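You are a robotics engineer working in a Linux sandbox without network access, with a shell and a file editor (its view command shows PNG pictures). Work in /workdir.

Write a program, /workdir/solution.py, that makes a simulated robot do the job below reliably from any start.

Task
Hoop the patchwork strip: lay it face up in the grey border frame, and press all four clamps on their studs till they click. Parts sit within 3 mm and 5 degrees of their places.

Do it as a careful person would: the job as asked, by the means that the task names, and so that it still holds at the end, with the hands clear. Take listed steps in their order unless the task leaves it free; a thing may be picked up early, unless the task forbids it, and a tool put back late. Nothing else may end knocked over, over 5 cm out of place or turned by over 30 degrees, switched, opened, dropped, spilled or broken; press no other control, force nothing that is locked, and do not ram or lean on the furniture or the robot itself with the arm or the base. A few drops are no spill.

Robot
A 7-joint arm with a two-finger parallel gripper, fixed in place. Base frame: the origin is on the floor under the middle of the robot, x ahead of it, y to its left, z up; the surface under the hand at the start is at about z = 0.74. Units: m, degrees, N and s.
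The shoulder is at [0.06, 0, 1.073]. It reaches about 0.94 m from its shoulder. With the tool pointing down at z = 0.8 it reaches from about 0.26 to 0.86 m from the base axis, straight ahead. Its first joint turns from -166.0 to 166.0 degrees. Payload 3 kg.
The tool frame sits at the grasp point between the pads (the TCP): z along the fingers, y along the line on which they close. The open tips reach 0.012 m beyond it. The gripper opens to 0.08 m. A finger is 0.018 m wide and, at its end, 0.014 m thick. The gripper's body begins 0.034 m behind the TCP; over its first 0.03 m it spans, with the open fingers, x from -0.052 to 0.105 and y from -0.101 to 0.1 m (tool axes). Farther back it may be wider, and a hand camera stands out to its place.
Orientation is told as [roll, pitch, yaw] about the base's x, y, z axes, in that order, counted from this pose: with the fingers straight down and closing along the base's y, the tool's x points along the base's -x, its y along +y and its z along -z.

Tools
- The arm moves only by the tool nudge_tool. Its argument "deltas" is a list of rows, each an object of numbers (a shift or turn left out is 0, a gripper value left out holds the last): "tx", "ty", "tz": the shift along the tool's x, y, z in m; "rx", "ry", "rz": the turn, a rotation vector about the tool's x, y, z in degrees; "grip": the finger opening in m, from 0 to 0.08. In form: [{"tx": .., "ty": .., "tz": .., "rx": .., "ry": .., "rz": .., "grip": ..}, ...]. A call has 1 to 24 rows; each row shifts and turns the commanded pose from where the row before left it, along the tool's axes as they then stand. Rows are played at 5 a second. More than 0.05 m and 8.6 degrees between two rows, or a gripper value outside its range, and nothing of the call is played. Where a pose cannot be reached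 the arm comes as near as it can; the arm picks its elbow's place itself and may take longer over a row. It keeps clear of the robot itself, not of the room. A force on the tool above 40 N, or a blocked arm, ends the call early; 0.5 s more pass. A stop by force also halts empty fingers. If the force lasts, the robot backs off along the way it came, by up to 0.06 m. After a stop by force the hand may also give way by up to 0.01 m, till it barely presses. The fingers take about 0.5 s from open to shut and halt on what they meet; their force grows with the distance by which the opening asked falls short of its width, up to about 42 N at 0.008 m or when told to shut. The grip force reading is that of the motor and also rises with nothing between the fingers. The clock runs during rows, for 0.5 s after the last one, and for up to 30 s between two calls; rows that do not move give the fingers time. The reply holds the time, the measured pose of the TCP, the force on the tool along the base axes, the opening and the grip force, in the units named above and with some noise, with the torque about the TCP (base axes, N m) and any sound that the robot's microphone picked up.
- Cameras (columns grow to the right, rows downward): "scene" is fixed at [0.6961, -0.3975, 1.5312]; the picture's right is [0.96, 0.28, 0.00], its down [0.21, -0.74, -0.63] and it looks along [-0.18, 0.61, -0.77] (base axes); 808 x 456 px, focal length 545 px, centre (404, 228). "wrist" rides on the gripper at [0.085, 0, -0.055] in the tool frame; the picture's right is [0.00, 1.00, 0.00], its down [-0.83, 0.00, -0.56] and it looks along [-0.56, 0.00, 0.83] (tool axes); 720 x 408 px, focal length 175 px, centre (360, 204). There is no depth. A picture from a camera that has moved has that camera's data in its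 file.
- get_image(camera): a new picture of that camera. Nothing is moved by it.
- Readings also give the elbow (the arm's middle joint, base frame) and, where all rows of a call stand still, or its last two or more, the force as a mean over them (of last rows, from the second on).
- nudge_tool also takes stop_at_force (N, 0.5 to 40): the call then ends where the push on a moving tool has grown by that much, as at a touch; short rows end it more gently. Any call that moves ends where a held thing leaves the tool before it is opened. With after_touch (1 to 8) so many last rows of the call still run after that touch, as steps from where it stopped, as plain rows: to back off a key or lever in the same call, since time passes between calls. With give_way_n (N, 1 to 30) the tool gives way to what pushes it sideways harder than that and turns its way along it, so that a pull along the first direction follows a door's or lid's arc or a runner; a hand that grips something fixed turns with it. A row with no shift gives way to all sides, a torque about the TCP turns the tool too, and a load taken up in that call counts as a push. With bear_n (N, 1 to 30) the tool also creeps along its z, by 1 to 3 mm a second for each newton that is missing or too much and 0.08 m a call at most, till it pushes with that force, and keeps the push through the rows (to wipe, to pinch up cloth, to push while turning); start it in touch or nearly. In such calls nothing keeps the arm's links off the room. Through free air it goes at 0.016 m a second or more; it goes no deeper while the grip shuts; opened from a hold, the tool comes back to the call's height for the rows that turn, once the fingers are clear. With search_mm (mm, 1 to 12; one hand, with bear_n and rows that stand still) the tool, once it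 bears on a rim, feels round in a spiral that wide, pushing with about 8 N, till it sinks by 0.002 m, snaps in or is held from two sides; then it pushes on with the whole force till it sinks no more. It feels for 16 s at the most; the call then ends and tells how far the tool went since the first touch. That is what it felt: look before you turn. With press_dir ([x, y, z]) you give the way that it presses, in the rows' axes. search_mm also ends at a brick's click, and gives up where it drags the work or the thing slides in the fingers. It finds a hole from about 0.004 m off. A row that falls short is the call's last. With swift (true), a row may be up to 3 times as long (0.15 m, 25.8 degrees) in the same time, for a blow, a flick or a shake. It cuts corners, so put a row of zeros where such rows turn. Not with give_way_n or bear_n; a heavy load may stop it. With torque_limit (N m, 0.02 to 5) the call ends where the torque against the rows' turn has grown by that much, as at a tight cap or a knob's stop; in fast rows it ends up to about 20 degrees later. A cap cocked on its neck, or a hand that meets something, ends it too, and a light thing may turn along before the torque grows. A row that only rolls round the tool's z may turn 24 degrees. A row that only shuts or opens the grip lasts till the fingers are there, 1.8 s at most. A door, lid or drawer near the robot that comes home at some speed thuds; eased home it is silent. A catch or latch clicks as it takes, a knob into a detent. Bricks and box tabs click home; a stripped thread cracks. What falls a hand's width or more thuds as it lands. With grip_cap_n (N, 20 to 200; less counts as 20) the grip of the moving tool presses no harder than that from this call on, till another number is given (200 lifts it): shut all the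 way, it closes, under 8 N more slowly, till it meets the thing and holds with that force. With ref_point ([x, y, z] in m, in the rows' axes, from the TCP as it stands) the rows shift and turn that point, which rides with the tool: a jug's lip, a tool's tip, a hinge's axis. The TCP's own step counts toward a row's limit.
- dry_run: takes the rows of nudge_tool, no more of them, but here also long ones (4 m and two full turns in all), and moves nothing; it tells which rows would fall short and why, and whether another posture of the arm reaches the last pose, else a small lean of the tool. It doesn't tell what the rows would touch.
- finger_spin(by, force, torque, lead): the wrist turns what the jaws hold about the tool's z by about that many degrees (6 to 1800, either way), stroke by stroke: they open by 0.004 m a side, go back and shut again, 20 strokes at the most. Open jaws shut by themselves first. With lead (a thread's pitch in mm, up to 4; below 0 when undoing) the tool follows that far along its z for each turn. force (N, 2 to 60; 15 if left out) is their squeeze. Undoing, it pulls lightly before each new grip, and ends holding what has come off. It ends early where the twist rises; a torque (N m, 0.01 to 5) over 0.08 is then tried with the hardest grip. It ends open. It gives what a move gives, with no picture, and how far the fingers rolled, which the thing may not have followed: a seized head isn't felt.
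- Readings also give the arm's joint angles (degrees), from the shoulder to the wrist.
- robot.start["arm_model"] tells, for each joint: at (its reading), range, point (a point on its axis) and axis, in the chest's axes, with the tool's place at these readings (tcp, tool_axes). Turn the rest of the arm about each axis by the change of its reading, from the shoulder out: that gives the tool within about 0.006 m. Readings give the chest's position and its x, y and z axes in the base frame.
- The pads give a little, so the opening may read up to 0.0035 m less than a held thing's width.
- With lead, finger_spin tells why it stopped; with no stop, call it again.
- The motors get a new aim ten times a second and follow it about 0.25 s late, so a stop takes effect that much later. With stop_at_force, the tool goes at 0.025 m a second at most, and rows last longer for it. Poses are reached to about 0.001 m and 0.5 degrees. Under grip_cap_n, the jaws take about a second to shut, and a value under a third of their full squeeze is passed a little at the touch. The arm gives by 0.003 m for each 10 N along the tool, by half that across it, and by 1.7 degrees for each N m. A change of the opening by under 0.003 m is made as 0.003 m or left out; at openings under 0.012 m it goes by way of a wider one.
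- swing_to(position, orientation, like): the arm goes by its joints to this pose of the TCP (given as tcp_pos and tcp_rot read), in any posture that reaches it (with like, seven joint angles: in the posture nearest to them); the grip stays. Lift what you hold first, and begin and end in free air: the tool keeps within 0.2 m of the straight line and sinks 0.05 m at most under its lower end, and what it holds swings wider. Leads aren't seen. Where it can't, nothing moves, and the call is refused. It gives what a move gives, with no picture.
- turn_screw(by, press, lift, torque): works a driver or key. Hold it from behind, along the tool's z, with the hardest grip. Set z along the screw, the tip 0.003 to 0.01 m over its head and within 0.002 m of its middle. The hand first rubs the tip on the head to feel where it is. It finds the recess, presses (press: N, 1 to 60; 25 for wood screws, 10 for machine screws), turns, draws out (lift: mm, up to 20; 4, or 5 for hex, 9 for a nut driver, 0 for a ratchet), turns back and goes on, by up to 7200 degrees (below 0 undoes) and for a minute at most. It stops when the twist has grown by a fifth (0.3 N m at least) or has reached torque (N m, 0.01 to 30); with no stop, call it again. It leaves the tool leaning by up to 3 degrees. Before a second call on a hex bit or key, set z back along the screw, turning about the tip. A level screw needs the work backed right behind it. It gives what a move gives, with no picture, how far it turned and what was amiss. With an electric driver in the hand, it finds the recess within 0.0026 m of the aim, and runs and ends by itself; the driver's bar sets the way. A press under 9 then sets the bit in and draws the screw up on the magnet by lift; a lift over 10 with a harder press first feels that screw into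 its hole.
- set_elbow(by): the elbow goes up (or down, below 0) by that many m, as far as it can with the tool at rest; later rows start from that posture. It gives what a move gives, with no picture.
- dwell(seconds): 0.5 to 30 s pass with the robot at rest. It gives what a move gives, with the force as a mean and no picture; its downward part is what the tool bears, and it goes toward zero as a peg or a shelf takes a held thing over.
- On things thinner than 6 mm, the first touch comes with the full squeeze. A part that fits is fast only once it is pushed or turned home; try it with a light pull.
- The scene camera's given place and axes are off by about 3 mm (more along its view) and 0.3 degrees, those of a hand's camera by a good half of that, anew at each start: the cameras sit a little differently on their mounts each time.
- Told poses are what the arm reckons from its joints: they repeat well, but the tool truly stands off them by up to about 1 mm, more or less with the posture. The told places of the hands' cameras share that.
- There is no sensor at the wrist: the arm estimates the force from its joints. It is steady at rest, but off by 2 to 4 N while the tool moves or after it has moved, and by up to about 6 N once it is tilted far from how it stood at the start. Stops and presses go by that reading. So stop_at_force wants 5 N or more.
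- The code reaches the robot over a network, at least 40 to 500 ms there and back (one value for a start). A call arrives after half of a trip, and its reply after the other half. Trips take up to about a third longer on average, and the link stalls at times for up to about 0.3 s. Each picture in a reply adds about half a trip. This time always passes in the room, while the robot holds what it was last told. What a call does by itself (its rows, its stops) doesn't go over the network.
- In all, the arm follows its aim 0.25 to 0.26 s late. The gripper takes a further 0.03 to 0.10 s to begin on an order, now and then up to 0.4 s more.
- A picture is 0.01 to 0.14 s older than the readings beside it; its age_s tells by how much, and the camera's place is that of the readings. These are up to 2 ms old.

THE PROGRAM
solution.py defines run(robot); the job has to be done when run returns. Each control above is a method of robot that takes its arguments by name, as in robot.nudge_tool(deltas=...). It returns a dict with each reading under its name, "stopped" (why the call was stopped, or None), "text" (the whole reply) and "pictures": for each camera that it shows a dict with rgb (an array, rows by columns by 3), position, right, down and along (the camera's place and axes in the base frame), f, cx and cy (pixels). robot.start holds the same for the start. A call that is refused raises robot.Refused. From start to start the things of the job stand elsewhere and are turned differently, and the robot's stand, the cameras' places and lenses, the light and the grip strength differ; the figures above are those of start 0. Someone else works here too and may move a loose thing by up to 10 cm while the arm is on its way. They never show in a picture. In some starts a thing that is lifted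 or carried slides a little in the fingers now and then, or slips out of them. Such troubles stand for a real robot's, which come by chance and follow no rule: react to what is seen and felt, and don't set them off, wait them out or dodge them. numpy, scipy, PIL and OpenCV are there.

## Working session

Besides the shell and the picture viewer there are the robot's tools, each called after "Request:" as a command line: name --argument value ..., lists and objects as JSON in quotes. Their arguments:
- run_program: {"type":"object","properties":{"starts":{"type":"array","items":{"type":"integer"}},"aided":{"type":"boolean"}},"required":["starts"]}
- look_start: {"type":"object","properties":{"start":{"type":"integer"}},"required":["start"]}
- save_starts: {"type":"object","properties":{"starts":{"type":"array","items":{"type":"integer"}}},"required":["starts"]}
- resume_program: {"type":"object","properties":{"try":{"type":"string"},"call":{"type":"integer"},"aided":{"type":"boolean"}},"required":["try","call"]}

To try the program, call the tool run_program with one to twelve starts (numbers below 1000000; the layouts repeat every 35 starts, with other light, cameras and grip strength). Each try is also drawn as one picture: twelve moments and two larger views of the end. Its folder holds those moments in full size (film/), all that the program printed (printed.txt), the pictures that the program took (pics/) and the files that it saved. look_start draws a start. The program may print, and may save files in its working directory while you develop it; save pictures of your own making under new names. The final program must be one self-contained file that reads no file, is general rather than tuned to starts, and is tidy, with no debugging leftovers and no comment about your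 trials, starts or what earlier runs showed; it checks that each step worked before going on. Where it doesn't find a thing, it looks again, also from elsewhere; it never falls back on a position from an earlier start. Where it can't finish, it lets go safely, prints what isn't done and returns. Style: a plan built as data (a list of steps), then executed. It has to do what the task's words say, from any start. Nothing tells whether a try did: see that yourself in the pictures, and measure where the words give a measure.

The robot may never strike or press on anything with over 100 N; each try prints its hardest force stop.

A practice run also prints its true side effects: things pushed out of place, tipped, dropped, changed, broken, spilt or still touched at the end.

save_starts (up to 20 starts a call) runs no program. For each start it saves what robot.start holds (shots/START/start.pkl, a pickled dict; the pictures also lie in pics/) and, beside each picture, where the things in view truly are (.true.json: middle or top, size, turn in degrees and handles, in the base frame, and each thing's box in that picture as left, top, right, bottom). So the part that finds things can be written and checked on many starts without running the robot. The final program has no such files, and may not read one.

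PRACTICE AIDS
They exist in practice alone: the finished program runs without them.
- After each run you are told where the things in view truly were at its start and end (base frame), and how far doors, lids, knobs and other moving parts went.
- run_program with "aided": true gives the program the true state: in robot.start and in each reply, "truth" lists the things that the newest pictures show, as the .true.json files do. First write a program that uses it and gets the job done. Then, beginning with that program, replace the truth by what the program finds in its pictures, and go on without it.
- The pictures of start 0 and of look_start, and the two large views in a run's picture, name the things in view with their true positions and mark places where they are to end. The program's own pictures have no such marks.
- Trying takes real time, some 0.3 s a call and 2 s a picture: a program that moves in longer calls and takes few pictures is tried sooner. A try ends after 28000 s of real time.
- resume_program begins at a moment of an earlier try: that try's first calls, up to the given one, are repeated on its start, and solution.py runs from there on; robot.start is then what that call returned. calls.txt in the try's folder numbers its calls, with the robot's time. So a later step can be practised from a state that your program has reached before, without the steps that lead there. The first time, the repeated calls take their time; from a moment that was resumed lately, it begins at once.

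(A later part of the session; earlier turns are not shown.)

```bash
cd /workdir; cat src/4_grasps.py; cat src/5_job.py
```

```text
# ---------------------------------------------------------------------------- ways to take a part

LEAST_ROOM, MOST_SLANT = 1.4 * MM, np.sin(np.radians(24))
Grasp = namedtuple("Grasp", "hold width opening cost")    # hold: the tool in the part's frame


@functools.lru_cache(maxsize=None)
def grasps(model):
    """Ways to pinch a part from above, the plainest first."""
    found, half, tip_heights = [], model.box.half, model.handling.tip_heights
    leans = range(-model.handling.lean, model.handling.lean + 1, 10)
    for turn in (0, 180, 90, 270):
        length, width = 2 * half[:2] if turn % 180 == 0 else 2 * half[1::-1]
        if width > 0.06:
            continue
        offsets = [x * MM for x in (0, 6, -6, 14, -14, 28, -28, 42, -42, 52, -52) if abs(x) * MM < length / 2 - 6 * MM]
        for offset, lean, tip, slant, margin in itertools.product(
                offsets, leans, tip_heights, (0, 6, -6, 11, -11), (6 * MM, 3.5 * MM)):
            opening, slope = width + 2 * margin, np.sin(np.radians(abs(slant)))
            # The lowest corner of the fingertips stands that high over the part's underside.
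            height = tip + (opening / 2 + 14 * MM) * slope
            if height + width / 2 * slope > 2 * half[2] - min(4 * MM, half[2]):
                continue
            height += 9 * MM * np.sin(np.radians(abs(lean)))
            hold = (pose(yaw=turn) @ pose(offset, 0, height - half[2], pitch=lean, roll=slant)
                    @ pose(z=FINGERTIP) @ DOWN)
            cost = (abs(offset) / (8 * MM) + abs(lean) / 5 + abs(slant) / 1.5 + (margin < 5 * MM)
                    + abs(tip - tip_heights[0]) / (1.5 * MM) + (turn % 180 > 0))
            found.append(Grasp(hold, width, opening, cost))
    return sorted(found, key=lambda grasp: grasp.cost)


def end_grasp(model):
    """The leaning pinch at one end with which the hand can tip a clamp from lying to standing, and back."""
    half = model.box.half
    hold = pose(half[0] - 11 * MM, 0, 10 * MM - half[2], pitch=48) @ pose(z=FINGERTIP) @ DOWN
    return Grasp(hold, 2 * half[1], 2 * half[1] + 12 * MM, 0)


def hand_room(tools, opening, obstacles):
    """The hand's least distance from the obstacles.  It goes down by touch, so it needs no room below."""
    return clearance(placed(shifted(tools, 3 * MM * UP), hand_points(opening)), obstacles)


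def best_grasp(arm, part, obstacles):
    """The reachable grasp that best combines plainness with room for the hand, and that room."""
    options = grasps(part.model)
    tools = part.pose @ np.array([grasp.hold for grasp in options])
    turning = arm.turning(tools) / 360
    best, least = (None, 0.0), np.inf
    for index in np.nonzero(arm.reaches(tools) & (np.abs(tools[:, 2, 1]) < MOST_SLANT))[0]:
        grasp = options[index]
        if grasp.cost > least:
            break
        room = hand_room(tools[index], grasp.opening, obstacles)
        cost = grasp.cost + turning[index] + max(0, 4 - room / MM) + 25 * (room < LEAST_ROOM)
        if cost < least:
            best, least = (grasp, room), cost
    return best


def finger_room(part, obstacles):
    """The most room that the fingertips find on both sides of a part, anywhere along it."""
    half = part.model.box.half
    tips = Box(np.eye(4), np.array([9 * MM, half[1] + 18 * MM, 0])).edge_points(4 * MM)
    return max(clearance(placed(part.pose @ pose(along * half[0]), tips), obstacles)
               for along in np.linspace(-0.65, 0.65, 5))


# ---------------------------------------------------------------------------- the job

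HOVER = 55 * MM                                   # the hand looks from that far over a grasp
CARRY_Z = FRAME_Z + 20 * MM                       # the underside of a carried part
NARROW = 4 * MM                                   # the opening for work with the fingertips
IN_THE_FINGERS = np.array([5 * MM, 0.6 * MM, 2.5 * MM, 0.7, 4, 0.7])    # along the tool's axes
# How far a part may be from its seat, as shifts and turns, and still count as being there.
ON_THE_FRAME = np.array([30 * MM, 35 * MM, 16 * MM, 35, 10, 15])
IN_THE_RECESS = np.array([1.5 * MM, 1.5 * MM, 0.9 * MM, 0.7, 0.7, 2])
ON_THE_STUDS = np.array([2.5 * MM, 2.5 * MM, 3 * MM, 5, 4, 4])
PUSHES = (33, CREEP), (36, 2 * CREEP), (39, SLOW)    # force and pace; a faster push ends harder
Held = namedtuple("Held", "model hold width")


def flips(part):
    return np.array([part, part @ pose(yaw=180)])


def squared(hold):
    """A hold after the pads have centred the part and squared it to themselves."""
    inside = np.linalg.inv(hold)
    across = inside[:3, np.abs(inside[1, :3]).argmax()]
    turn = np.degrees(np.cross(across * np.sign(across[1]), (0, 1, 0)))
    inside[:3, :3], inside[1, 3] = twists(np.r_[0, 0, 0, turn])[0, :3, :3] @ inside[:3, :3], 0
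    return np.linalg.inv(inside)


class Job:
    def __init__(self, robot):
        self.robot, self.arm = robot, Arm(robot)
        self.home = self.arm.pose
        self.jig = self.frame = self.held = None
        self.wrist_error, self.scene_error = np.zeros(3), np.zeros(3)
        self.loose, self.fitted, self.clicks_counted = [], [], 0

    # ---- what stands where

    def obstacles(self, but=None):
        return ([box.moved(self.jig) for box in [BENCH, BOARD, FRAME, *STOPS, *STUDS, *RESTS, *KEEP_OUT]]
                + [part.box for part in self.fitted + self.loose if part is not but])

    def on_bench(self, points):
        points = placed(np.linalg.inv(self.jig), points)
        return BENCH.covers(points) & ~np.any([box.covers(points) for box in KEEP_OUT], axis=0)

    def missing(self, kind):
        return kind.count - sum(part.kind is kind for part in self.fitted)

    def note(self, sightings, guesses=()):
        """Keep the newest places of the loose parts; guesses only fill the gaps."""
        kept = []
        for part in [*sightings, *self.loose, *guesses]:
            known = sum(other.kind is part.kind for other in kept)
            if known < self.missing(part.kind) and not any(other.is_same(part) for other in kept):
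                kept.append(part)
        self.loose = kept

    def forget(self, part):
        self.loose = [other for other in self.loose if not part.is_same(other)]

    def lies_near(self, part, seat, within):
        steps = np.array([step_between(self.frame @ seat, turned) for turned in flips(part.pose)])
        return part.model is part.kind and (np.abs(steps) < within).all(1).any()

    def count_as_fitted(self, part):
        self.forget(part)
        self.fitted.append(part)
        self.clicks_counted = self.arm.clicks

    # ---- looking

    def view(self, camera="wrist", picture=None):
        picture = picture or self.arm.picture(camera)
        hand = [box.moved(self.arm.pose) for box in [*fingers(self.arm.gap), PALM]]
        error = self.scene_error if camera == "scene" else self.arm.pose[:3, :3] @ self.wrist_error
        return View(picture, error, hand + [part.box for part in self.fitted if part.kind is not STRIP])

    def over(self, spot, height):
        """The upright tool over a spot, lined up with it and turned least from how it stands."""
        return self.handiest(flips(shifted(spot, UP * height)) @ DOWN)

    def handiest(self, tools):
        return tools[np.argmin(self.arm.turning(tools) + 1000 * ~self.arm.reaches(tools))]

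    def views_from(self, tools):
        for tool in tools:
            if self.arm.reaches(tool) and (self.jig is None or self.room([tool], self.obstacles()) > 5 * MM):
                self.travel(tool)
                yield self.view()

    def survey(self):
        """Pictures of the bench from here, and then from more and more other places."""
        yield self.view("scene")
        yield self.view()
        if self.jig is None:
            lookouts = [pose(yaw=turn) @ self.home for turn in (-30, 30, 0)]
        else:
            lookouts = [self.jig @ pose(x, y, 0.15, yaw=90) @ DOWN
                        for x, y in ((0, -0.12), (-0.2, -0.1), (-0.15, 0.08), (0.12, 0.04), (0.2, -0.12))]
        for view in self.views_from(lookouts):
            yield view
            yield self.view("scene")

    def glances(self):
        """Pictures of what lies under the hand: from here, then from either side, against glare and cover."""
        yield self.view()
        upright = level(self.arm.pose @ DOWN)
        nearer = shifted(upright, 0.08 * (self.arm.shoulder - upright[:3, 3]))
        yield from self.views_from(nearer @ pose(yaw=turn) @ DOWN for turn in (75, -75))

    def take_stock(self, view):
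        """Note the loose parts in a picture; gives those that it shows beyond doubt."""
        sure, guesses = [], []
        for kind in filter(self.missing, (STRIP, LONG, SHORT)):
            height = (self.jig @ STRIP_REST)[2, 3] if kind is STRIP else TABLE_Z + kind.box.half[2]
            found = view.search(kind, height, self.on_bench)
            sure += [Part(kind, at) for at, score in found if score > kind.threshold + 0.1]
            guesses += [Part(kind, at) for at, score in found if score > kind.threshold]
        self.note(sure, guesses)
        return sure

    def recall(self, kind):
        """The nearest loose part of a kind, where it was last seen."""
        if all(part.kind is not kind for part in self.loose):
            for view in self.survey():
                if any(part.kind is kind for part in self.take_stock(view)):
                    break
        parts = [part for part in self.loose if part.kind is kind]
        if not parts:
            raise Trouble(f"no {kind.name} is to be seen")
        return min(parts, key=lambda part: apart(part.pose, self.frame))

    def measure(self, expected):
        """The part that should lie about there, with its exact place from the hand camera."""
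        def around(radius, points):
            return self.on_bench(points) & (np.linalg.norm(points[:, :2] - expected.pose[:2, 3], axis=1) < radius)

        self.forget(expected)
        ground = Ground([box.moved(self.jig) for box in [BOARD, *STOPS, FRAME, RECESS, *STUDS, *RESTS]]
                        + [part.box for part in self.fitted])
        for view in self.glances():
            self.take_stock(view)
            for radius in expected.model.box.half[0] + np.array([0.02, 0.14]):
                part = view.locate(expected, functools.partial(around, radius), ground)
                if part:
                    self.note([part])
                    return part
        raise Trouble(f"the {expected.kind.name} is not where it was")

    def measure_frame(self, view):
        fit = view.fit(JIG, self.jig, IN_ITS_STOPS)
        if fit.support > 0.45:
            self.frame = level(fit.pose)

    def measure_held(self, view):
        """See how the part sits in the fingers now."""
        model, hold, _ = self.held
        spread = (np.abs(hold[:3, :3]) @ IN_THE_FINGERS.reshape(2, 3).T).T.ravel()
        expected = self.arm.pose @ np.linalg.inv(squared(hold))
        fit = view.fit(model, expected, spread)
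        if fit.support < 0.85:
            fit = strongest([fit, view.fit(model, expected, 3 * spread)])
        if fit.support < 0.55:
            raise Trouble(f"the {model.name} is not in the fingers as it should be")
        self.held = self.held._replace(hold=np.linalg.inv(fit.pose) @ self.arm.pose)
        view.block(model.box.moved(fit.pose))

    def inspect(self, kind, seat):
        """Look at a part that should be on its seat; gives it where it is."""
        expected = Part(kind, self.frame @ seat)
        self.travel(self.over(expected.pose, 0.065))
        view = self.view()
        fit = view.fit(kind, expected.pose, LYING_ANY_WAY)
        if fit.support < 0.55:
            return self.measure(expected)
        part = Part(kind, fit.pose)
        if kind is not STRIP:
            view.block(part.box)
        self.measure_frame(view)
        self.note([part])
        return part

    # ---- moving about

    def room(self, tools, obstacles):
        """The least distance that the hand and what it holds keep from the obstacles."""
        points = hand_points(round(self.arm.gap, 3))
        if self.held:
            points = np.r_[points, placed(np.linalg.inv(self.held.hold), self.held.model.box.edge_points(8 * MM))]
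        return clearance(placed(np.array(tools), points), obstacles)

    def travel(self, target):
        """Go by the first way that is free: straight, raised, or turning upright over the frame."""
        if self.jig is None:
            return self.arm.move(target)
        ends, obstacles = [self.arm.aim, target], self.obstacles()
        raised = [at_height(end, max(ends[0][2, 3], ends[1][2, 3]) + 15 * MM) for end in ends]
        middle = (*self.jig[:2, 3], max(raised[0][2, 3], FRAME_Z + 0.12))
        central = [pose(*middle, yaw_of(end @ DOWN)) @ DOWN for end in ends]
        enough = min(6 * MM, self.room(ends, obstacles)) - MM

        def freedom(way):
            poses = np.array(self.arm.path(way, 15 * MM))
            return (self.arm.posture(poses).bend.min() > 0, self.arm.reaches(poses, -2 * MM).all(),
                    min(enough, self.room(poses, obstacles)))

        self.arm.move(*max([[target], [*raised, target], [raised[0], *central, raised[1], target]], key=freedom))

    def carrying(self, tool):
        """The tool's pose, raised or lowered till the held part just clears the jig."""
        box = self.held.model.box.moved(tool @ np.linalg.inv(self.held.hold))
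        return shifted(tool, UP * (CARRY_Z - box.bottom()))

    # ---- working with the fingertips

    def fingertip_pose(self, part):
        """A pose with both fingertips on a part's top: upright on its middle, or leaning to reach it."""
        tools = [self.over(level(part.touch_spot), FINGERTIP)]
        for lean, along, turn in grid((0, 15, 30, 38), (0, 0.7, -0.7), (0, 180)):
            spot = (part.touch_spot @ pose(along * part.model.box.half[0]))[:3, 3]
            outward = np.angle(complex(*(spot - self.arm.shoulder)[:2]), deg=True)
            tools.append(pose(*spot, outward) @ pose(z=9 * MM * np.sin(np.radians(lean)), pitch=-lean)
                         @ pose(z=FINGERTIP, yaw=turn) @ DOWN)
        obstacles = self.obstacles(but=part)
        for tool in tools:
            if self.arm.reaches(tool) and hand_room(tool, NARROW, obstacles) > 0:
                return tool
        self.forget(part)
        raise Trouble(f"the {part.model.name} is out of reach")

    def touch(self, part):
        tool = self.fingertip_pose(part)
        self.arm.grip(NARROW)
        self.travel(shifted(tool, 20 * MM * UP))
        if not self.arm.lower(tool[2, 3] - 8 * MM, 5, gently=15 * MM):
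            raise Trouble(f"the fingertips missed the {part.model.name}")

    def press(self, part, push):
        self.touch(part)
        self.arm.press(*push)
        self.arm.rise(25 * MM)

    def draw_in(self, strip):
        """Draw the strip lengthwise by its top, a little past its place: it lags, and the recess stops it."""
< truncated lines 316-327 >
...MM)
            self.arm.follow(self.arm.path([shifted(self.arm.aim, way)], 2 * CREEP), stop_at_force=8)
            self.arm.move(shifted(self.arm.aim, side[:3, 0] * 3 * MM))
        self.arm.rise(25 * MM)

    def drag(self, part):
        """Draw a part by its top to where it lies flat, has more room and is nearer; gives it there."""
        self.touch(part)
        self.forget(part)
        floor = part.box.bottom()
        obstacles = [box for box in self.obstacles() if box.top() > floor + 3 * MM]
        flat = at_height(level(part.pose), floor + part.model.box.half[2])
        surface = part.model.box.edge_points(5 * MM, faces=1)

        def gain(way):
            rooms = [clearance(placed(part.pose, surface) + share * way + 2 * MM * UP, obstacles)
                     for share in (0, 0.1, 0.3, 0.6, 1)]
            tools = np.array([shifted(self.arm.aim, share * way + 3 * MM * UP) for share in (0.5, 1)])
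            free = min(rooms) > min(rooms[0], 3 * MM) - MM and self.room(tools, obstacles) > 0
            there = Part(part.model, shifted(flat, way))
            return (min(clearance(placed(there.pose, surface), obstacles), 0.025)
                    + min(finger_room(there, obstacles), 0.01)
                    - max(self.arm.posture(there.pose @ DOWN).stretch, 0.68) + (free and self.arm.reaches(tools).all()))

        ways = [pose(yaw=turn)[:3, 0] * length for length, turn in grid((0.03, 0.05, 0.07), range(0, 360, 15))]
        way = max(ways, key=gain)
        self.arm.slide(way)
        moved = Part(part.model, shifted(flat, way))
        self.note([moved])
        return moved

    # ---- taking and putting down

    def hover(self, part, grasp):
        tool = shifted(part.pose @ grasp.hold if grasp else self.fingertip_pose(part), UP * HOVER)
        self.travel(tool)
        if grasp and abs(self.arm.gap - grasp.opening) > MM:
            self.arm.grip(grasp.opening)
        return tool

    def approach(self, kind, seat, within):
        """Hover over a loose part till the fingers can take it; gives it, and a grasp unless it is at its seat."""
        part, seen_from = self.recall(kind), None
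        for _ in range(12):
            grasp, room = best_grasp(self.arm, part, self.obstacles())
            hover = self.hover(part, grasp)
            if seen_from is None or apart(seen_from, hover) > 0.03:
                part, seen_from = self.measure(part), hover
                if self.lies_near(part, seat, within):
                    return part, None
            elif room < LEAST_ROOM:
                part, seen_from = self.drag(part), None
            else:
                return part, grasp
        raise Trouble(f"the fingers can't get at the {kind.name}")

    def pick(self, part, grasp):
        model, height = part.model, (part.pose @ grasp.hold)[2, 3]
        self.arm.lower(height, 8, gently=15 * MM)
        if self.arm.pose[2, 3] > height + 3 * MM:
            raise Trouble(f"the fingers met something on the way to the {model.name}")
        self.arm.grip(model.handling.opening, model.handling.force)
        if abs(self.arm.gap - grasp.width + MM) > 2.5 * MM:
            self.arm.grip(grasp.opening)
            raise Trouble(f"the fingers did not close on the {model.name}")
        self.held = Held(model, squared(np.linalg.inv(part.pose) @ self.arm.pose), grasp.width)
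        self.forget(part)
        self.arm.rise(max(10 * MM, self.carrying(self.arm.aim)[2, 3] - self.arm.aim[2, 3]))
        self.measure_held(self.view())

    def take(self, part, grasp):
        self.hover(part, grasp)
        self.pick(part, grasp)

    def release(self):
        self.arm.grip(self.held.width + 8 * MM)
        self.held = None
        self.arm.rise(45 * MM)

    def put_down(self, at):
        tool = at @ self.held.hold
        self.travel(self.carrying(tool))
        self.arm.lower(tool[2, 3] - 3 * MM, 6)
        self.release()

    def free_spot(self, holds):
        """The handiest place where the held part is easy to take again, and the hand has room at all the holds."""
        model, obstacles = self.held.model, self.obstacles()
        if model is STRIP:
            spots, spare, berth = flips(self.jig @ STRIP_REST), 0.0, -np.inf
        else:
            places = grid(np.linspace(-0.28, 0.24, 14), np.linspace(-0.24, 0.16, 11),
                          [TABLE_Z - FRAME_Z + model.box.half[2]], [0], [0], range(0, 360, 15))
            spots, spare, berth = self.jig @ twists(places), 0.04, 0.042
            spots = spots[self.arm.reaches(spots @ DOWN, spare) | self.arm.reaches(spots @ pose(yaw=180) @ DOWN, spare)]
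        spots = spots[self.arm.reaches(spots[:, None] @ np.array(holds), spare).all(1)]
        effort = apart(spots, self.arm.pose) + apart(spots, self.frame) + self.arm.turning(spots @ holds[0]) * MM
        for spot in spots[np.argsort(effort)]:
            if (clearance(model.box.moved(spot).edge_points(0.01), obstacles[1:]) > berth
                    and hand_room(shifted(spot @ np.array(holds), 7 * MM * UP), 0.034, obstacles) > 0):
                return spot
        raise Trouble(f"there is no free spot for the {model.name}")

    def set_aside(self, *later_holds):
        """Put the held part down on a free spot; gives it there."""
        part = Part(self.held.model, self.free_spot([self.held.hold, *later_holds]))
        self.put_down(part.pose)
        self.note([part])
        return part

    def turn_over(self):
        """Put the held clamp down with another face up: stand it on end, and lay it flat from another side."""
        model = self.held.model
        kind = model.shapes[0]
        first, second = end_grasp(model), end_grasp(kind)
        standing = pose(z=model.box.half[0] - model.box.half[2], pitch=-90)
        turned = standing @ pose(roll=180 if model is kind else 90)
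        part = self.set_aside(first.hold, standing @ first.hold, turned @ second.hold)
        self.take(part, first)
        self.put_down(part.pose @ standing)
        self.take(Part(kind, part.pose @ turned), second)
        self.set_aside()

    def seating_pose(self, seat):
        return self.handiest(flips(self.frame @ seat) @ self.held.hold)

    def held_well(self, seat):
        """Whether the part can go to its seat, and be pressed there, as it is held."""
        model, hold, _ = self.held
        tips = placed(hold, FINGERTIP * UP[None])[0]
        return (self.arm.reaches(self.seating_pose(seat)) and tilt_of(hold) < 13 and abs(hold[2, 1]) < 0.035
                and np.linalg.norm(tips[:2]) < model.handling.off_centre
                and tips[2] > model.handling.tip_heights[0] - model.box.half[2] - 2 * MM)

    def bring(self, kind, seat, within):
        """Hold a part exactly over its seat, taking it anew if it sits badly; gives one that lies there already."""
        for _ in range(4):
            part, grasp = self.approach(kind, seat, within)
            if grasp is None:
                return part
            self.pick(part, grasp)
            if part.model is not kind:
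                self.turn_over()
            elif self.held_well(seat) and self.line_up(seat):
                return None
            else:
                self.set_aside()
        raise Trouble(f"the {kind.name} won't sit well in the fingers")

    def line_up(self, seat):
        """Look at the held part and the frame together, and correct; tell whether it is still held well."""
        self.travel(self.carrying(self.seating_pose(seat)))
        view = self.view()
        self.measure_held(view)
        self.measure_frame(view)
        if not self.held_well(seat):
            return False
        self.arm.move(shifted(self.seating_pose(seat), UP * (self.held.model.handling.descent + 4 * MM)), pace=SLOW)
        return True

    def set_on_studs(self, seat):
        for again in (True, True, False):
            home, clicks = self.seating_pose(seat)[2, 3], self.arm.clicks
            # A firm first push lets the studs' chamfers draw the clamp in.
            self.arm.lower(home - 12 * MM, 16, gently=30 * MM)
            if self.arm.pose[2, 3] > home + STUD_HEIGHT / 2:
                self.arm.feel_for_fit()
            if self.arm.pose[2, 3] < home + STUD_HEIGHT / 2:
                if self.arm.clicks == clicks:
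                    self.arm.press(*PUSHES[0])
                return self.release()
            self.arm.rise(10 * MM)
            if not (again and self.line_up(seat)):
                raise Trouble(f"the {self.held.model.name} did not find its studs")

    def holding(self):
        return self.held is not None and abs(self.arm.gap - self.held.width) < 2 * MM

    def recover(self):
        """Get the hand empty and up, without dropping anything."""
        if self.arm.stuck:
            self.arm.unfold()
        if self.holding():
            with contextlib.suppress(Trouble):
                self.arm.rise(max(0, self.carrying(self.arm.aim)[2, 3] - self.arm.aim[2, 3]))
                return self.set_aside()
        if self.held:
            if self.holding():
                self.arm.lower(self.arm.aim[2, 3] - 0.06, 6, gently=0.03)
            below = at_height(level(self.arm.pose @ np.linalg.inv(self.held.hold)), FRAME_Z)
            self.note([Part(self.held.model, below)])
            self.release()
        elif self.arm.pose[2, 3] < FRAME_Z + 0.05:
            self.arm.rise(0.04)

    # ---- the steps

    def find_jig(self):
        """Find the jig, then see it from two sides, which also shows how far the cameras are off."""
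        def in_reach(points):
            return np.abs(np.linalg.norm(points[:, :2], axis=1) - 0.67) < 0.38

        self.jig = None
        first = [self.view(camera, picture) for camera, picture in sorted(self.robot.start["pictures"].items())]
        for view in itertools.chain(first, self.survey()):
            strips = view.search(STRIP, FRAME_Z + STRIP_REST[2, 3], in_reach)[:1]
            hints = [turned @ np.linalg.inv(STRIP_REST) for strip, _ in strips for turned in flips(strip)]
            found = view.search(JIG, FRAME_Z, in_reach, hints, seeds=8000)
            if found and found[0][1] > JIG.threshold:
                break
        else:
            raise Trouble("the frame is not to be seen")
        rough = self.jig = self.frame = found[0][0]
        self.take_stock(view)
        equations, places, headings = [], [], []
        for turn in (90, 0):
            self.travel(self.over(self.jig @ pose(yaw=turn), 0.08))
            close = self.view()
            start = close.climb(close.likeness, JIG, [self.jig] * 4, (0.01, 0.01, 0, 0, 0, 2))[0][0]
            fit = close.fit(JIG, start, (3 * MM, 3 * MM, 3 * MM, 0.3, 0.3, 1.5))
            if fit.support < 0.5:
                raise Trouble("the frame is not where it seemed to be")
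            self.jig = pose(*fit.pose[:2, 3], FRAME_Z, yaw_of(fit.pose))
            equations.append(np.c_[np.eye(3, 2), -self.arm.pose[:3, :3]])
            places.append(fit.pose[:3, 3] - FRAME_Z * UP)
            headings.append(np.exp(1j * np.radians(yaw_of(fit.pose))))
        solution = np.linalg.lstsq(np.vstack(equations), np.concatenate(places), rcond=None)[0]
        self.jig = self.frame = pose(*solution[:2], FRAME_Z, np.angle(sum(headings), deg=True))
        self.wrist_error = solution[2:]
        correction = self.jig[:3, 3] - rough[:3, 3]
        self.loose = [Part(model, shifted(at, correction)) for model, at in self.loose]
        if view is first[0]:
            self.scene_error = correction

    def lay(self, kind, seat):
        """Lay the strip in the frame's recess, and work it in if it lies on the rim or the studs."""
        part = self.bring(kind, seat, ON_THE_FRAME)
        if self.held:
            self.arm.lower(self.seating_pose(seat)[2, 3] - MM, 5)
            self.release()
            part = self.inspect(kind, seat)
        for stroke in (*[self.draw_in, self.push_in] * 3, None):
            if self.lies_near(part, seat, IN_THE_RECESS):
                return self.count_as_fitted(part)
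            if not (stroke and self.lies_near(part, seat, ON_THE_FRAME)):
                raise Trouble("the strip is not down in the frame")
            stroke(part)
            part = self.inspect(kind, seat)

    def clamp(self, kind, seat):
        """Set a clamp on its studs and press it till it clicks."""
        self.bring(kind, seat, ON_THE_STUDS)
        if self.held:
            self.set_on_studs(seat)
        for push in (*PUSHES, None):
            part = self.inspect(kind, seat)
            if not self.lies_near(part, seat, ON_THE_STUDS):
                raise Trouble(f"the {kind.name} is not on its studs")
            if self.arm.clicks > self.clicks_counted:
                return self.count_as_fitted(Part(kind, self.frame @ seat))
            if push:
                self.press(part, push)
        # Both faces of a clamp look alike, but only one of them takes the studs.
        grasp, room = best_grasp(self.arm, part, self.obstacles(but=part))
        if room > LEAST_ROOM:
            self.take(part, grasp)
            self.turn_over()
        raise Trouble(f"the {kind.name} did not click")

    def press_home(self):
        """Press again if a clamp has popped off since it clicked."""
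        clamps = [part for part in self.fitted if part.kind is not STRIP]
        for part in clamps:
            if self.arm.clicks - self.arm.pops < len(clamps):
                self.press(part, PUSHES[1])
        if self.arm.clicks - self.arm.pops < len(clamps):
            raise Trouble("a clamp has popped off and won't click again")

    def withdraw(self):
        self.arm.rise(0.1)


Step = namedtuple("Step", "name action arguments needs", defaults=((), ()))
FOUND, LAID = "find the frame", "lay the strip in the frame"
PLAN = [
    Step(FOUND, Job.find_jig),
    Step(LAID, Job.lay, (STRIP, pose(z=-1.5 * MM)), [FOUND]),
    Step("press on the far long clamp", Job.clamp, (LONG, pose(0, 34.5 * MM, 7 * MM)), [LAID]),
    Step("press on the near long clamp", Job.clamp, (LONG, pose(0, -34.5 * MM, 7 * MM)), [LAID]),
    Step("press on the left short clamp", Job.clamp, (SHORT, pose(-87 * MM, 0, 7 * MM, yaw=90)), [LAID]),
    Step("press on the right short clamp", Job.clamp, (SHORT, pose(87 * MM, 0, 7 * MM, yaw=90)), [LAID]),
    Step("see that all clamps hold", Job.press_home, (), [LAID]),
    Step("take the hand away", Job.withdraw),
]
ATTEMPTS = 8


def carry_out(job, step):
    for _ in range(ATTEMPTS):
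        try:
            job.recover()
            step.action(job, *step.arguments)
            return True
        except (Trouble, job.robot.Refused) as trouble:
            print(f"{step.name}: {trouble}")
    return False


def run(robot):
    job, undone = Job(robot), []
    for step in PLAN:
        if any(name in undone for name in step.needs) or not carry_out(job, step):
            undone.append(step.name)
    print("Not done: " + "; ".join(undone) if undone else "The strip is hooped.")
```

```bash
cd /workdir; sed -n 240,262p src/5_job.py; cat src/2_vision.py
```

```text
    def press(self, part, push):
        self.touch(part)
        self.arm.press(*push)
        self.arm.rise(25 * MM)

    def draw_in(self, strip):
        """Draw the strip lengthwise by its top, a little past its place: it lags, and the recess stops it."""
        off = step_between(self.frame, strip.pose)[0]
        self.touch(strip)
        self.arm.slide(-self.frame[:3, 0] * (off + 3 * MM * np.sign(off)))

    def push_in(self, strip):
        """Push in the long edge of the strip that stands out, with the fingers between the studs."""
        side = max(flips(self.frame), key=lambda turned: step_between(turned, strip.pose)[1]) @ pose(yaw=90)
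        edge = placed(np.linalg.inv(side), strip.box.corners())[:, 0].max()
        self.arm.grip(0.038)
        self.travel(self.over(side @ pose(edge + 13 * MM), FINGERTIP + 25 * MM))
        if not self.arm.lower(FRAME_Z + FINGERTIP + MM, 6):
            way = side[:3, 0] * (strip.model.box.half[1] - edge - 5 * MM)
            self.arm.follow(self.arm.path([shifted(self.arm.aim, way)], 2 * CREEP), stop_at_force=8)
            self.arm.move(shifted(self.arm.aim, side[:3, 0] * 3 * MM))
        self.arm.rise(25 * MM)


# ---------------------------------------------------------------------------- how things look

WHITE, BLUE, RED = (0.92, 0.90, 0.84), (0.17, 0.24, 0.48), (0.70, 0.21, 0.19)
TEAL, YELLOW = (0.17, 0.43, 0.47), (0.86, 0.73, 0.27)
WOOD, BROWN, DARK_GREY, GREY = (0.84, 0.73, 0.53), (0.36, 0.22, 0.14), (0.31, 0.32, 0.34), (0.55,) * 3


def opponent(rgb):
    """Colours as brightness and two stressed colour differences."""
    mix = np.array([[0.3, 1.5, 0], [0.3, -1.5, 1.2], [0.3, 0, -1.2]], np.float32)
    return np.asarray(rgb, np.float32) @ mix


def line(start, end, face=UP, other_face=-UP, spacing=2.5 * MM):
    """Edge samples as (point, direction, normals of the two faces that meet there)."""
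    start, end = np.array(start), np.array(end)
    length = np.linalg.norm(end - start)
    count = max(2, round(length / spacing))
    return [(start + (end - start) * (i + 0.5) / count, (end - start) / length, face, other_face)
            for i in range(count)]


def circle(x, y, z, radius):
    turns = np.linspace(0, 2 * np.pi, 20, endpoint=False)
    return [((x + radius * c, y + radius * s, z), (-s, c, 0), UP, 0 * UP)
            for c, s in zip(np.cos(turns), np.sin(turns))]


def box_lines(box):
    samples, axes = [], np.eye(3)
    for along, (s, t) in itertools.product(range(3), grid((-1, 1), (-1, 1))):
        a, b = s * axes[along - 1], t * axes[along - 2]
        middle, half = box.pose[:3, 3] + (a + b) * box.half, axes[along] * (box.half - MM)
        samples += line(middle - half, middle + half, a, b)
    return samples


def underside(box):
    points = Box(box.pose, box.half - (3 * MM, 3 * MM, 0)).edge_points(5 * MM, faces=1)
    return points[points[:, 2] == points[:, 2].min()]


class Model:
    """A thing's looks: spots with the colour that they should show, and edges.

    It is sought where the picture's key layer responds, and found where the likeness passes the threshold.
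    """
    layer, faintest = "colour", 0.004

    def paint(self, eyes):
        return self.colours[None]

    def outline(self, eye):
        """Printed lines and the edges that bound the thing, seen from a place in its own frame."""
        points, directions, face, other_face = np.swapaxes(self.edges, 0, 1)
        shown = (((eye - points) * face).sum(1) > 0) != (((eye - points) * other_face).sum(1) > 0)
        return points[shown], directions[shown]


class Jig(Model):
    key, threshold = "wood", 0.6

    def __init__(self):
        spots = np.r_[grid(np.linspace(-140, 140, 15), np.linspace(-87, 203, 15), [-18]),
                      grid(np.linspace(-105, 105, 15), np.linspace(-54, 54, 9), [-18])] * MM
        colours = np.tile(GREY, (len(spots), 1))
        window = Box.spanning((-72, 72), (-20, 20), (-10, -9))
        for box, colour in [(BOARD, WOOD), *[(s, BROWN) for s in STOPS], (FRAME, DARK_GREY), (window, WOOD)]:
            inside = (np.abs(spots - box.pose[:3, 3]) <= box.half)[:, :2].all(1)
            spots[inside, 2], colours[inside] = box.pose[2, 3] + box.half[2], colour
        bare = (np.abs(spots - STRIP_REST[:3, 3])[:, :2] > (0.095, 0.04)).any(1)
        self.spots, self.colours = spots[bare], opponent(colours[bare])
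        self.key_spots = spots[bare & (colours == WOOD).all(1)]
        # Only beside its corners does the frame stand out against the wood.
        edges = np.array(box_lines(FRAME))
        x, y = np.abs(edges[:, 0, :2].T) / MM
        studs = [e for stud in STUDS for e in circle(*stud.pose[:2, 3], 7 * MM, 3 * MM)[::2]]
        self.edges = np.r_[edges[((x > 73) & (x < 95)) | ((y > 32) & (y < 43))], studs]


# How a part is taken: the fingertips' heights over its underside (the best first), the hand's most lean, the grip
# asked for, how far from its middle it may be held to be seated, and how far it then goes down past the studs.
Handling = namedtuple("Handling", "tip_heights lean opening force off_centre descent")


class Strip(Model):
    name, count, key, threshold = "strip", 1, "yellow", 0.7
    box = Box.spanning((-80, 80), (-27.5, 27.5), (-1.5, 1.5))
    handling = Handling(tip_heights=(-1.5 * MM,), lean=20, opening=0.052, force=20, off_centre=20 * MM,
                        descent=11 * MM)

    def __init__(self):
        self.shapes, self.underside = (self,), underside(self.box)
        length, _, top = self.box.half
        patch, border = length / 3, 19.8 * MM
        self.spots = grid(np.linspace(-0.077, 0.077, 30), np.linspace(-0.024, 0.024, 9), [top])
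        x, y = np.abs(self.spots[:, :2].T)
        colours = np.array([YELLOW, TEAL, RED])[(x // patch).astype(int)]
        colours[y > border * (x % patch) / patch] = WHITE
        colours[y > border] = BLUE
        self.colours, self.key_spots = opponent(colours), self.spots[(colours == YELLOW).all(1)]
        edges = []
        for side in (border, -border):
            edges += line((-length, side, top), (length, side, top))
            for end, n in grid((patch, -patch), range(3)):
                edges += line((end * n, 0, top), (end * (n + 1), side, top))[1:-1]
                if n < 2:
                    edges += line((end * (n + 1), 0, top), (end * (n + 1), side, top))[1:-1]
        self.edges = np.array(edges)


class Clamp(Model):
    """A clamp lying flat; its shapes are that and the same clamp lying on its side."""
    count, threshold, faintest = 2, 0.66, 0.015

    def __init__(self, name, layer, length, hole, flat=None):
        self.name, self.layer, self.key = name, layer, layer
        turn = pose(roll=90 if flat else 0)[:3, :3]
        half = np.abs(turn @ (length, 22 * MM, 14 * MM)) / 2
        self.box = Box(np.eye(4), half)
        self.handling = Handling(tip_heights=(3 * MM, 0.5 * MM, 2 * half[2] - 5.5 * MM), lean=40, opening=0, force=60,
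                                 off_centre=4 * MM + length / 10, descent=STUD_HEIGHT)
        self.key_spots = grid(np.linspace(-0.9, 0.9, 9), (-0.6, 0, 0.6), [1]) * half
        rims = [Box(np.eye(4), half + (grow, grow, 0)).edge_points(0.012) for grow in (-1.5 * MM, 2 * MM, 5 * MM)]
        self.spots = np.vstack([self.key_spots, *rims])
        holes = np.array([edge for x in (hole, -hole) for edge in circle(x, 0, 7 * MM, 3.5 * MM)]) @ turn.T
        self.edges = np.r_[box_lines(self.box), holes, holes * (1, -1, -1)]
        # The top is lighter than the sides, so its edges show like printed lines.
        self.edges[self.edges[:, 0, 2] > half[2] - 0.1 * MM, 2:] = UP, -UP
        self.underside = underside(self.box)
        if not flat:
            x, y = self.underside[:, :2].T
            self.underside = self.underside[np.hypot(np.abs(x) - hole, y) > 6 * MM]
        self.shapes = (flat, self) if flat else (self, Clamp(f"{name} on its side", layer, length, hole, self))

    def paint(self, eyes):
        """1 where the line of sight through a spot meets the clamp's top, less on its sides, else 0."""
        rays = self.spots - eyes[:, None]
        with np.errstate(divide="ignore", invalid="ignore"):
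            a, b = [(s * self.box.half - eyes[:, None]) / rays for s in (-1, 1)]
        entry = np.minimum(a, b)
        met = entry.max(-1) <= np.maximum(a, b).min(-1)
        return (met * np.where(entry.argmax(-1) == 2, 1, 0.6))[..., None].astype(np.float32)


JIG, STRIP = Jig(), Strip()
LONG = Clamp("long clamp", "orange", length=120 * MM, hole=40 * MM)
SHORT = Clamp("short clamp", "teal", length=42 * MM, hole=11 * MM)


class Part(namedtuple("Part", "model pose")):
    @property
    def kind(self):
        return self.model.shapes[0]

    @property
    def box(self):
        return self.model.box.moved(self.pose)

    @property
    def touch_spot(self):
        """The middle of the top, but a little downhill on a slope: fingertips touch it with their uphill edge."""
        normal = self.pose[:3, 2]
        downhill = normal * (1, 1, 0) / max(0.1, np.hypot(*normal[:2]))
        return shifted(self.pose, self.model.box.half[2] * normal + 9 * MM * downhill)

    def is_same(self, other):
        return self.kind is other.kind and self.box.covers(other.pose[:3, 3], 9 * MM)


# ---------------------------------------------------------------------------- pictures

Fit = namedtuple("Fit", "pose support")
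# How far a fit may leave its prior: shifts and turns in the thing's own axes.
LYING_FLAT = (2 * MM, 2 * MM, 0.4 * MM, 0.3, 0.3, 2)
LYING_ANY_WAY = (2 * MM, 2 * MM, 2 * MM, 4, 4, 2)
IN_ITS_STOPS = (1.5 * MM, 1.5 * MM, 0.4 * MM, 0.15, 0.15, 0.7)


def strongest(fits):
    return max(fits, key=lambda fit: fit.support)


class View:
    """One picture with its camera; whatever lies behind the blocking boxes is left out."""

    def __init__(self, picture, correction=0.0, blockers=()):
        self.axes = np.column_stack([picture[k] for k in ("right", "down", "along")])
        self.eye = np.asarray(picture["position"], float) + correction
        self.focal, self.centre = picture["f"], np.array([picture["cx"], picture["cy"]]) - 0.5
        self.random = np.random.default_rng(0)
        self.layers = self.colour_layers(np.asarray(picture["rgb"], np.float32) / 255)
        self.clear = np.ones(self.layers["orange"].shape, np.uint8)
        for box in blockers:
            self.block(box)

    @staticmethod
    def colour_layers(rgb):
        high, low = rgb.max(2), rgb.min(2)
        greys = rgb[(high - low < 0.2 * high) & (high > 0.25) & (high < 0.9)]
        if len(greys):
            cast = np.median(greys / greys.mean(1, keepdims=True), axis=0)
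            rgb = rgb / cast
        r, g, b = np.moveaxis(rgb, 2, 0)
        warm, golden = (r - g) / (r + g + 0.02), (g - b) / (g + b + 0.02)
        cool = g - r - 0.5 * np.abs(g - b)
        return {"colour": opponent(rgb),
                "light": opponent(rgb ** 2.2),
                "soft": cv2.GaussianBlur(opponent(np.sqrt(rgb + 0.02)), None, 1.0),
                "orange": ramp(warm, 0.04, 0.24) * ramp(r, 0.3, 0.55) * ramp(golden, 0.03, 0.12),
                "teal": np.maximum(ramp(cool / (g + r + 0.05), 0.04, 0.3), ramp(cool, 0.03, 0.12)),
                "yellow": ramp(golden, 0.2, 0.4) * ramp(-warm, -0.16, -0.1) * ramp(r, 0.3, 0.5),
                "wood": ramp(golden, 0.04, 0.12) * ramp(-warm, -0.16, -0.1) * ramp(warm, -0.01, 0.02)}

    def block(self, box):
        points = Box(box.pose, box.half + 1.5 * MM).edge_points(0.005)
        points = points[(points - self.eye) @ self.axes[:, 2] > 5 * MM]
        if len(points) > 2:
            cv2.fillConvexPoly(self.clear, cv2.convexHull(self.pixels(points).astype(np.int32)), 0)

    def pixels(self, points):
        seen = (points - self.eye) @ self.axes
        return self.centre + self.focal * seen[..., :2] / np.maximum(seen[..., 2:], 1e-3)

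    def sample(self, layer, pixels):
        values = cv2.remap(self.layers[layer], pixels.astype(np.float32), None, cv2.INTER_LINEAR)
        return values.reshape(*pixels.shape[:2], -1)

    def shows(self, pixels):
        return cv2.remap(self.clear, pixels.astype(np.float32), None, cv2.INTER_NEAREST) > 0

    def likeness(self, model, poses):
        """For each pose, how well the picture correlates with the model's paint."""
        scores = []
        for batch in np.array_split(poses, len(poses) // 500 + 1):
            pixels = self.pixels(placed(batch, model.spots))
            weight = self.shows(pixels)[..., None].astype(np.float32)
            count = weight.sum(1, keepdims=True) + 1e-3
            eyes = np.einsum("nji,nj->ni", batch[:, :3, :3], self.eye - batch[:, :3, 3])
            got, want = [weight * (v - (weight * v).sum(1, keepdims=True) / count)
                         for v in (self.sample(model.layer, pixels), model.paint(eyes))]
            count = count.ravel()
            spread = ((got ** 2).sum((1, 2)) + model.faintest * count) * (want ** 2).sum((1, 2))
            scores.append((got * want).sum((1, 2)) / np.sqrt(spread + 1e-6)
                          * np.minimum(1, count / (0.7 * len(model.spots))))
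        return np.concatenate(scores)

    def crispness(self, model, poses):
        """For each pose, how much of the model's outline lies on edges in the picture."""
        points, directions = model.outline(placed(np.linalg.inv(poses[0]), self.eye[None])[0])
        pixels, normals = self.projected_edges(poses, points, directions)
        change = self.sample("soft", pixels + 1.5 * normals) - self.sample("soft", pixels - 1.5 * normals)
        change = np.linalg.norm(change, axis=-1)
        shown = self.shows(pixels)
        return (shown * change / (change + 0.1)).sum(1) / (shown.sum(1) + 10)

    def climb(self, judge, model, starts, spread, depth=0.0, rounds=12, tries=40):
        """Improve poses by ever smaller random steps, in their own axes and along the line of sight."""
        best = np.array(starts)
        for scale in np.geomspace(1, 0.06, rounds):
            noise = self.random.normal(size=(len(best), tries, 7)) * scale
            noise[:, 0] = 0
            trials = best[:, None] @ twists(noise[..., :6].reshape(-1, 6) * spread).reshape(-1, tries, 4, 4)
            sight = self.eye - trials[..., :3, 3]
            trials = shifted(trials, sight / sight[..., 2:] * noise[..., 6:] * depth)
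            scores = judge(model, trials.reshape(-1, 4, 4)).reshape(-1, tries)
            best = trials[np.arange(len(best)), scores.argmax(1)]
        order = np.argsort(-scores.max(1))
        return best[order], scores.max(1)[order]

    def search(self, model, height, allowed, hints=(), seeds=2500, keep=10):
        """Level poses at a height that look like the model, with their scores, the best first."""
        rows, columns = np.nonzero((self.layers[model.key] > 0.3) & (self.clear > 0))
        rays = np.c_[(np.c_[columns, rows] - self.centre) / self.focal, np.ones(len(rows))] @ self.axes.T
        rays = rays[rays[:, 2] < -0.2 * np.linalg.norm(rays, axis=1)]
        points = self.eye + rays * (height + model.key_spots[0, 2] - self.eye[2]) / rays[:, 2:]
        points = points[allowed(points)]
        if not len(points):
            return []
        # Thin them to an even grid, so that near things get no more seeds than far ones.
        points = points[np.unique(np.round(points[:, :2] / (3 * MM)), axis=0, return_index=True)[1]]
        poses = twists(np.c_[np.zeros((seeds, 5)), self.random.uniform(-180, 180, seeds)])
        anchors = np.einsum("nij,nj->ni", poses[:, :3, :3], self.random.choice(model.key_spots, seeds))
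        poses[:, :3, 3] = self.random.choice(points, seeds) - anchors
        size = np.abs(model.spots[:, 0]).max()
        starts = []
        for candidate in poses[np.argsort(-self.likeness(model, poses))[:seeds // 8]]:
            if len(starts) < keep and all(apart(candidate, s) > size / 3 for s in starts):
                starts.append(candidate)
        found, spread = [], (size / 6, size / 8, 0, 0, 0, 14)
        for candidate, score in zip(*self.climb(self.likeness, model, [*hints, *starts], spread)):
            if allowed(candidate[None, :3, 3])[0] and all(apart(candidate, f) > size / 3 for f, _ in found):
                found.append((candidate, score))
        return found

    def examine(self, model, expected, allowed, ground):
        """The best exact fit of a part seen from close by: lying flat on one of the floors, or else any way."""
        def likely(model, poses):
            return self.likeness(model, poses) - ground.doubt(model, poses)

        def judged(start, spread):
            at, support = self.fit(model, start, spread)
            support = min(support, self.likeness(model, at[None])[0] + 0.15) - ground.doubt(model, at)
            return Fit(at, allowed(at[None, :3, 3])[0] * support)

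        fits, starts = [Fit(None, 0.0)], []
        for floor in sorted(FLOORS, key=lambda floor: abs(floor - expected.box.bottom())):
            hint = at_height(level(expected.pose), floor + model.box.half[2])
            for start, score in self.search(model, hint[2, 3], allowed, [hint])[:2]:
                starts.append(start)
                if score > model.threshold and ground.doubt(model, start) < 0.04:
                    fits.append(judged(start, LYING_FLAT))
            if strongest(fits).support > 0.85:
                return strongest(fits)
        if starts:
            starts, _ = self.climb(likely, model, starts * 3, (3 * MM, 3 * MM, 0, 6, 6, 3), 6 * MM, rounds=20)
        return strongest(fits + [judged(start, LYING_ANY_WAY) for start in starts[:5]])

    def locate(self, expected, allowed, ground):
        """The part that is expected about there, in the shape that fits best; or None."""
        found, needed = None, 0.68
        for model in sorted(expected.model.shapes, key=lambda shape: shape is not expected.model):
            if needed < 0.9:
                fit = self.examine(model, expected, allowed, ground)
                if fit.support > needed:
                    found, needed = Part(model, fit.pose), fit.support
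        return found

    def projected_edges(self, poses, points, directions):
        pixels = self.pixels(placed(poses, points))
        tangents = self.pixels(placed(poses, points + 1e-4 * directions)) - pixels
        return pixels, tangents[..., ::-1] * (1, -1) / (np.linalg.norm(tangents, axis=-1, keepdims=True) + 1e-12)

    def edge_pixels(self, model, at, reach):
        """For the model's edges in view: points, normals in the picture, the edge found, its strength."""
        points, directions = model.outline(placed(np.linalg.inv(at), self.eye[None])[0])
        pixels, normals = self.projected_edges(at, points, directions)
        tangents = normals[:, ::-1] * (-1, 1)
        offsets = np.arange(-reach - 0.5, reach + 0.51, 0.25)
        across = pixels[:, None] + normals[:, None] * offsets[:, None]
        change, sharp = [np.linalg.norm(sum(s * self.sample(layer, across + (0.7 * s * normals + t * tangents)[:, None])
                                            for s in (-1, 1) for t in (-0.8, 0, 0.8)), axis=-1) / 3
                         for layer in ("colour", "light")]
        peak = (change * np.exp(-0.5 * (offsets / reach) ** 2)).argmax(1)
        near = np.abs(np.arange(len(offsets)) - peak[:, None]) <= 4
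        # In the shade a smaller change makes an edge.
        brightness = self.sample("colour", pixels[:, None])[:, 0, 0]
        strength = (change * near).max(1) / np.sqrt(np.minimum(1, 2 * brightness + 0.04))
        # A blurred edge lies truly only in linear light.
        hump = np.maximum(sharp - 0.6 * (sharp * near).max(1, keepdims=True), 0) * near + 1e-9 * near
        found = pixels + normals * ((hump * offsets).sum(1) / hump.sum(1))[:, None]
        shown = self.shows(across).all(1)
        return points[shown], normals[shown], found[shown], strength[shown]

    def fit(self, model, prior, spread):
        """Snap the model's edges to the picture's; the pose may leave the prior by about the spread."""
        at = self.climb(self.crispness, model, [prior] * 6, spread)[0][0]
        stiffness = np.diag(1 / np.square(spread))
        nudges = twists(np.diag([1e-5] * 3 + [1e-2] * 3))
        for reach in (3, 2, 2):
            points, normals, found, strength = self.edge_pixels(model, at, reach)
            if len(points) < 12:
                return Fit(prior, 0.0)
            for _ in range(3):
                pixels = self.pixels(placed(at, points))
                miss = ((found - pixels) * normals).sum(1)
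                slopes = ((self.pixels(placed(at @ nudges, points)) - pixels) * normals).sum(2).T
                slopes /= [1e-5] * 3 + [1e-2] * 3
                weight = 2 * ramp(strength, 0.03, 0.25) / (1 + (4 * miss / reach) ** 2)
                pull = stiffness @ step_between(prior, at)
                normal = slopes.T * weight @ slopes + stiffness
                at = at @ twists(np.linalg.solve(normal, slopes.T * weight @ miss - pull))[0]
        return Fit(at, np.mean((np.abs(miss) < 0.8) & (strength > 0.05)))
```

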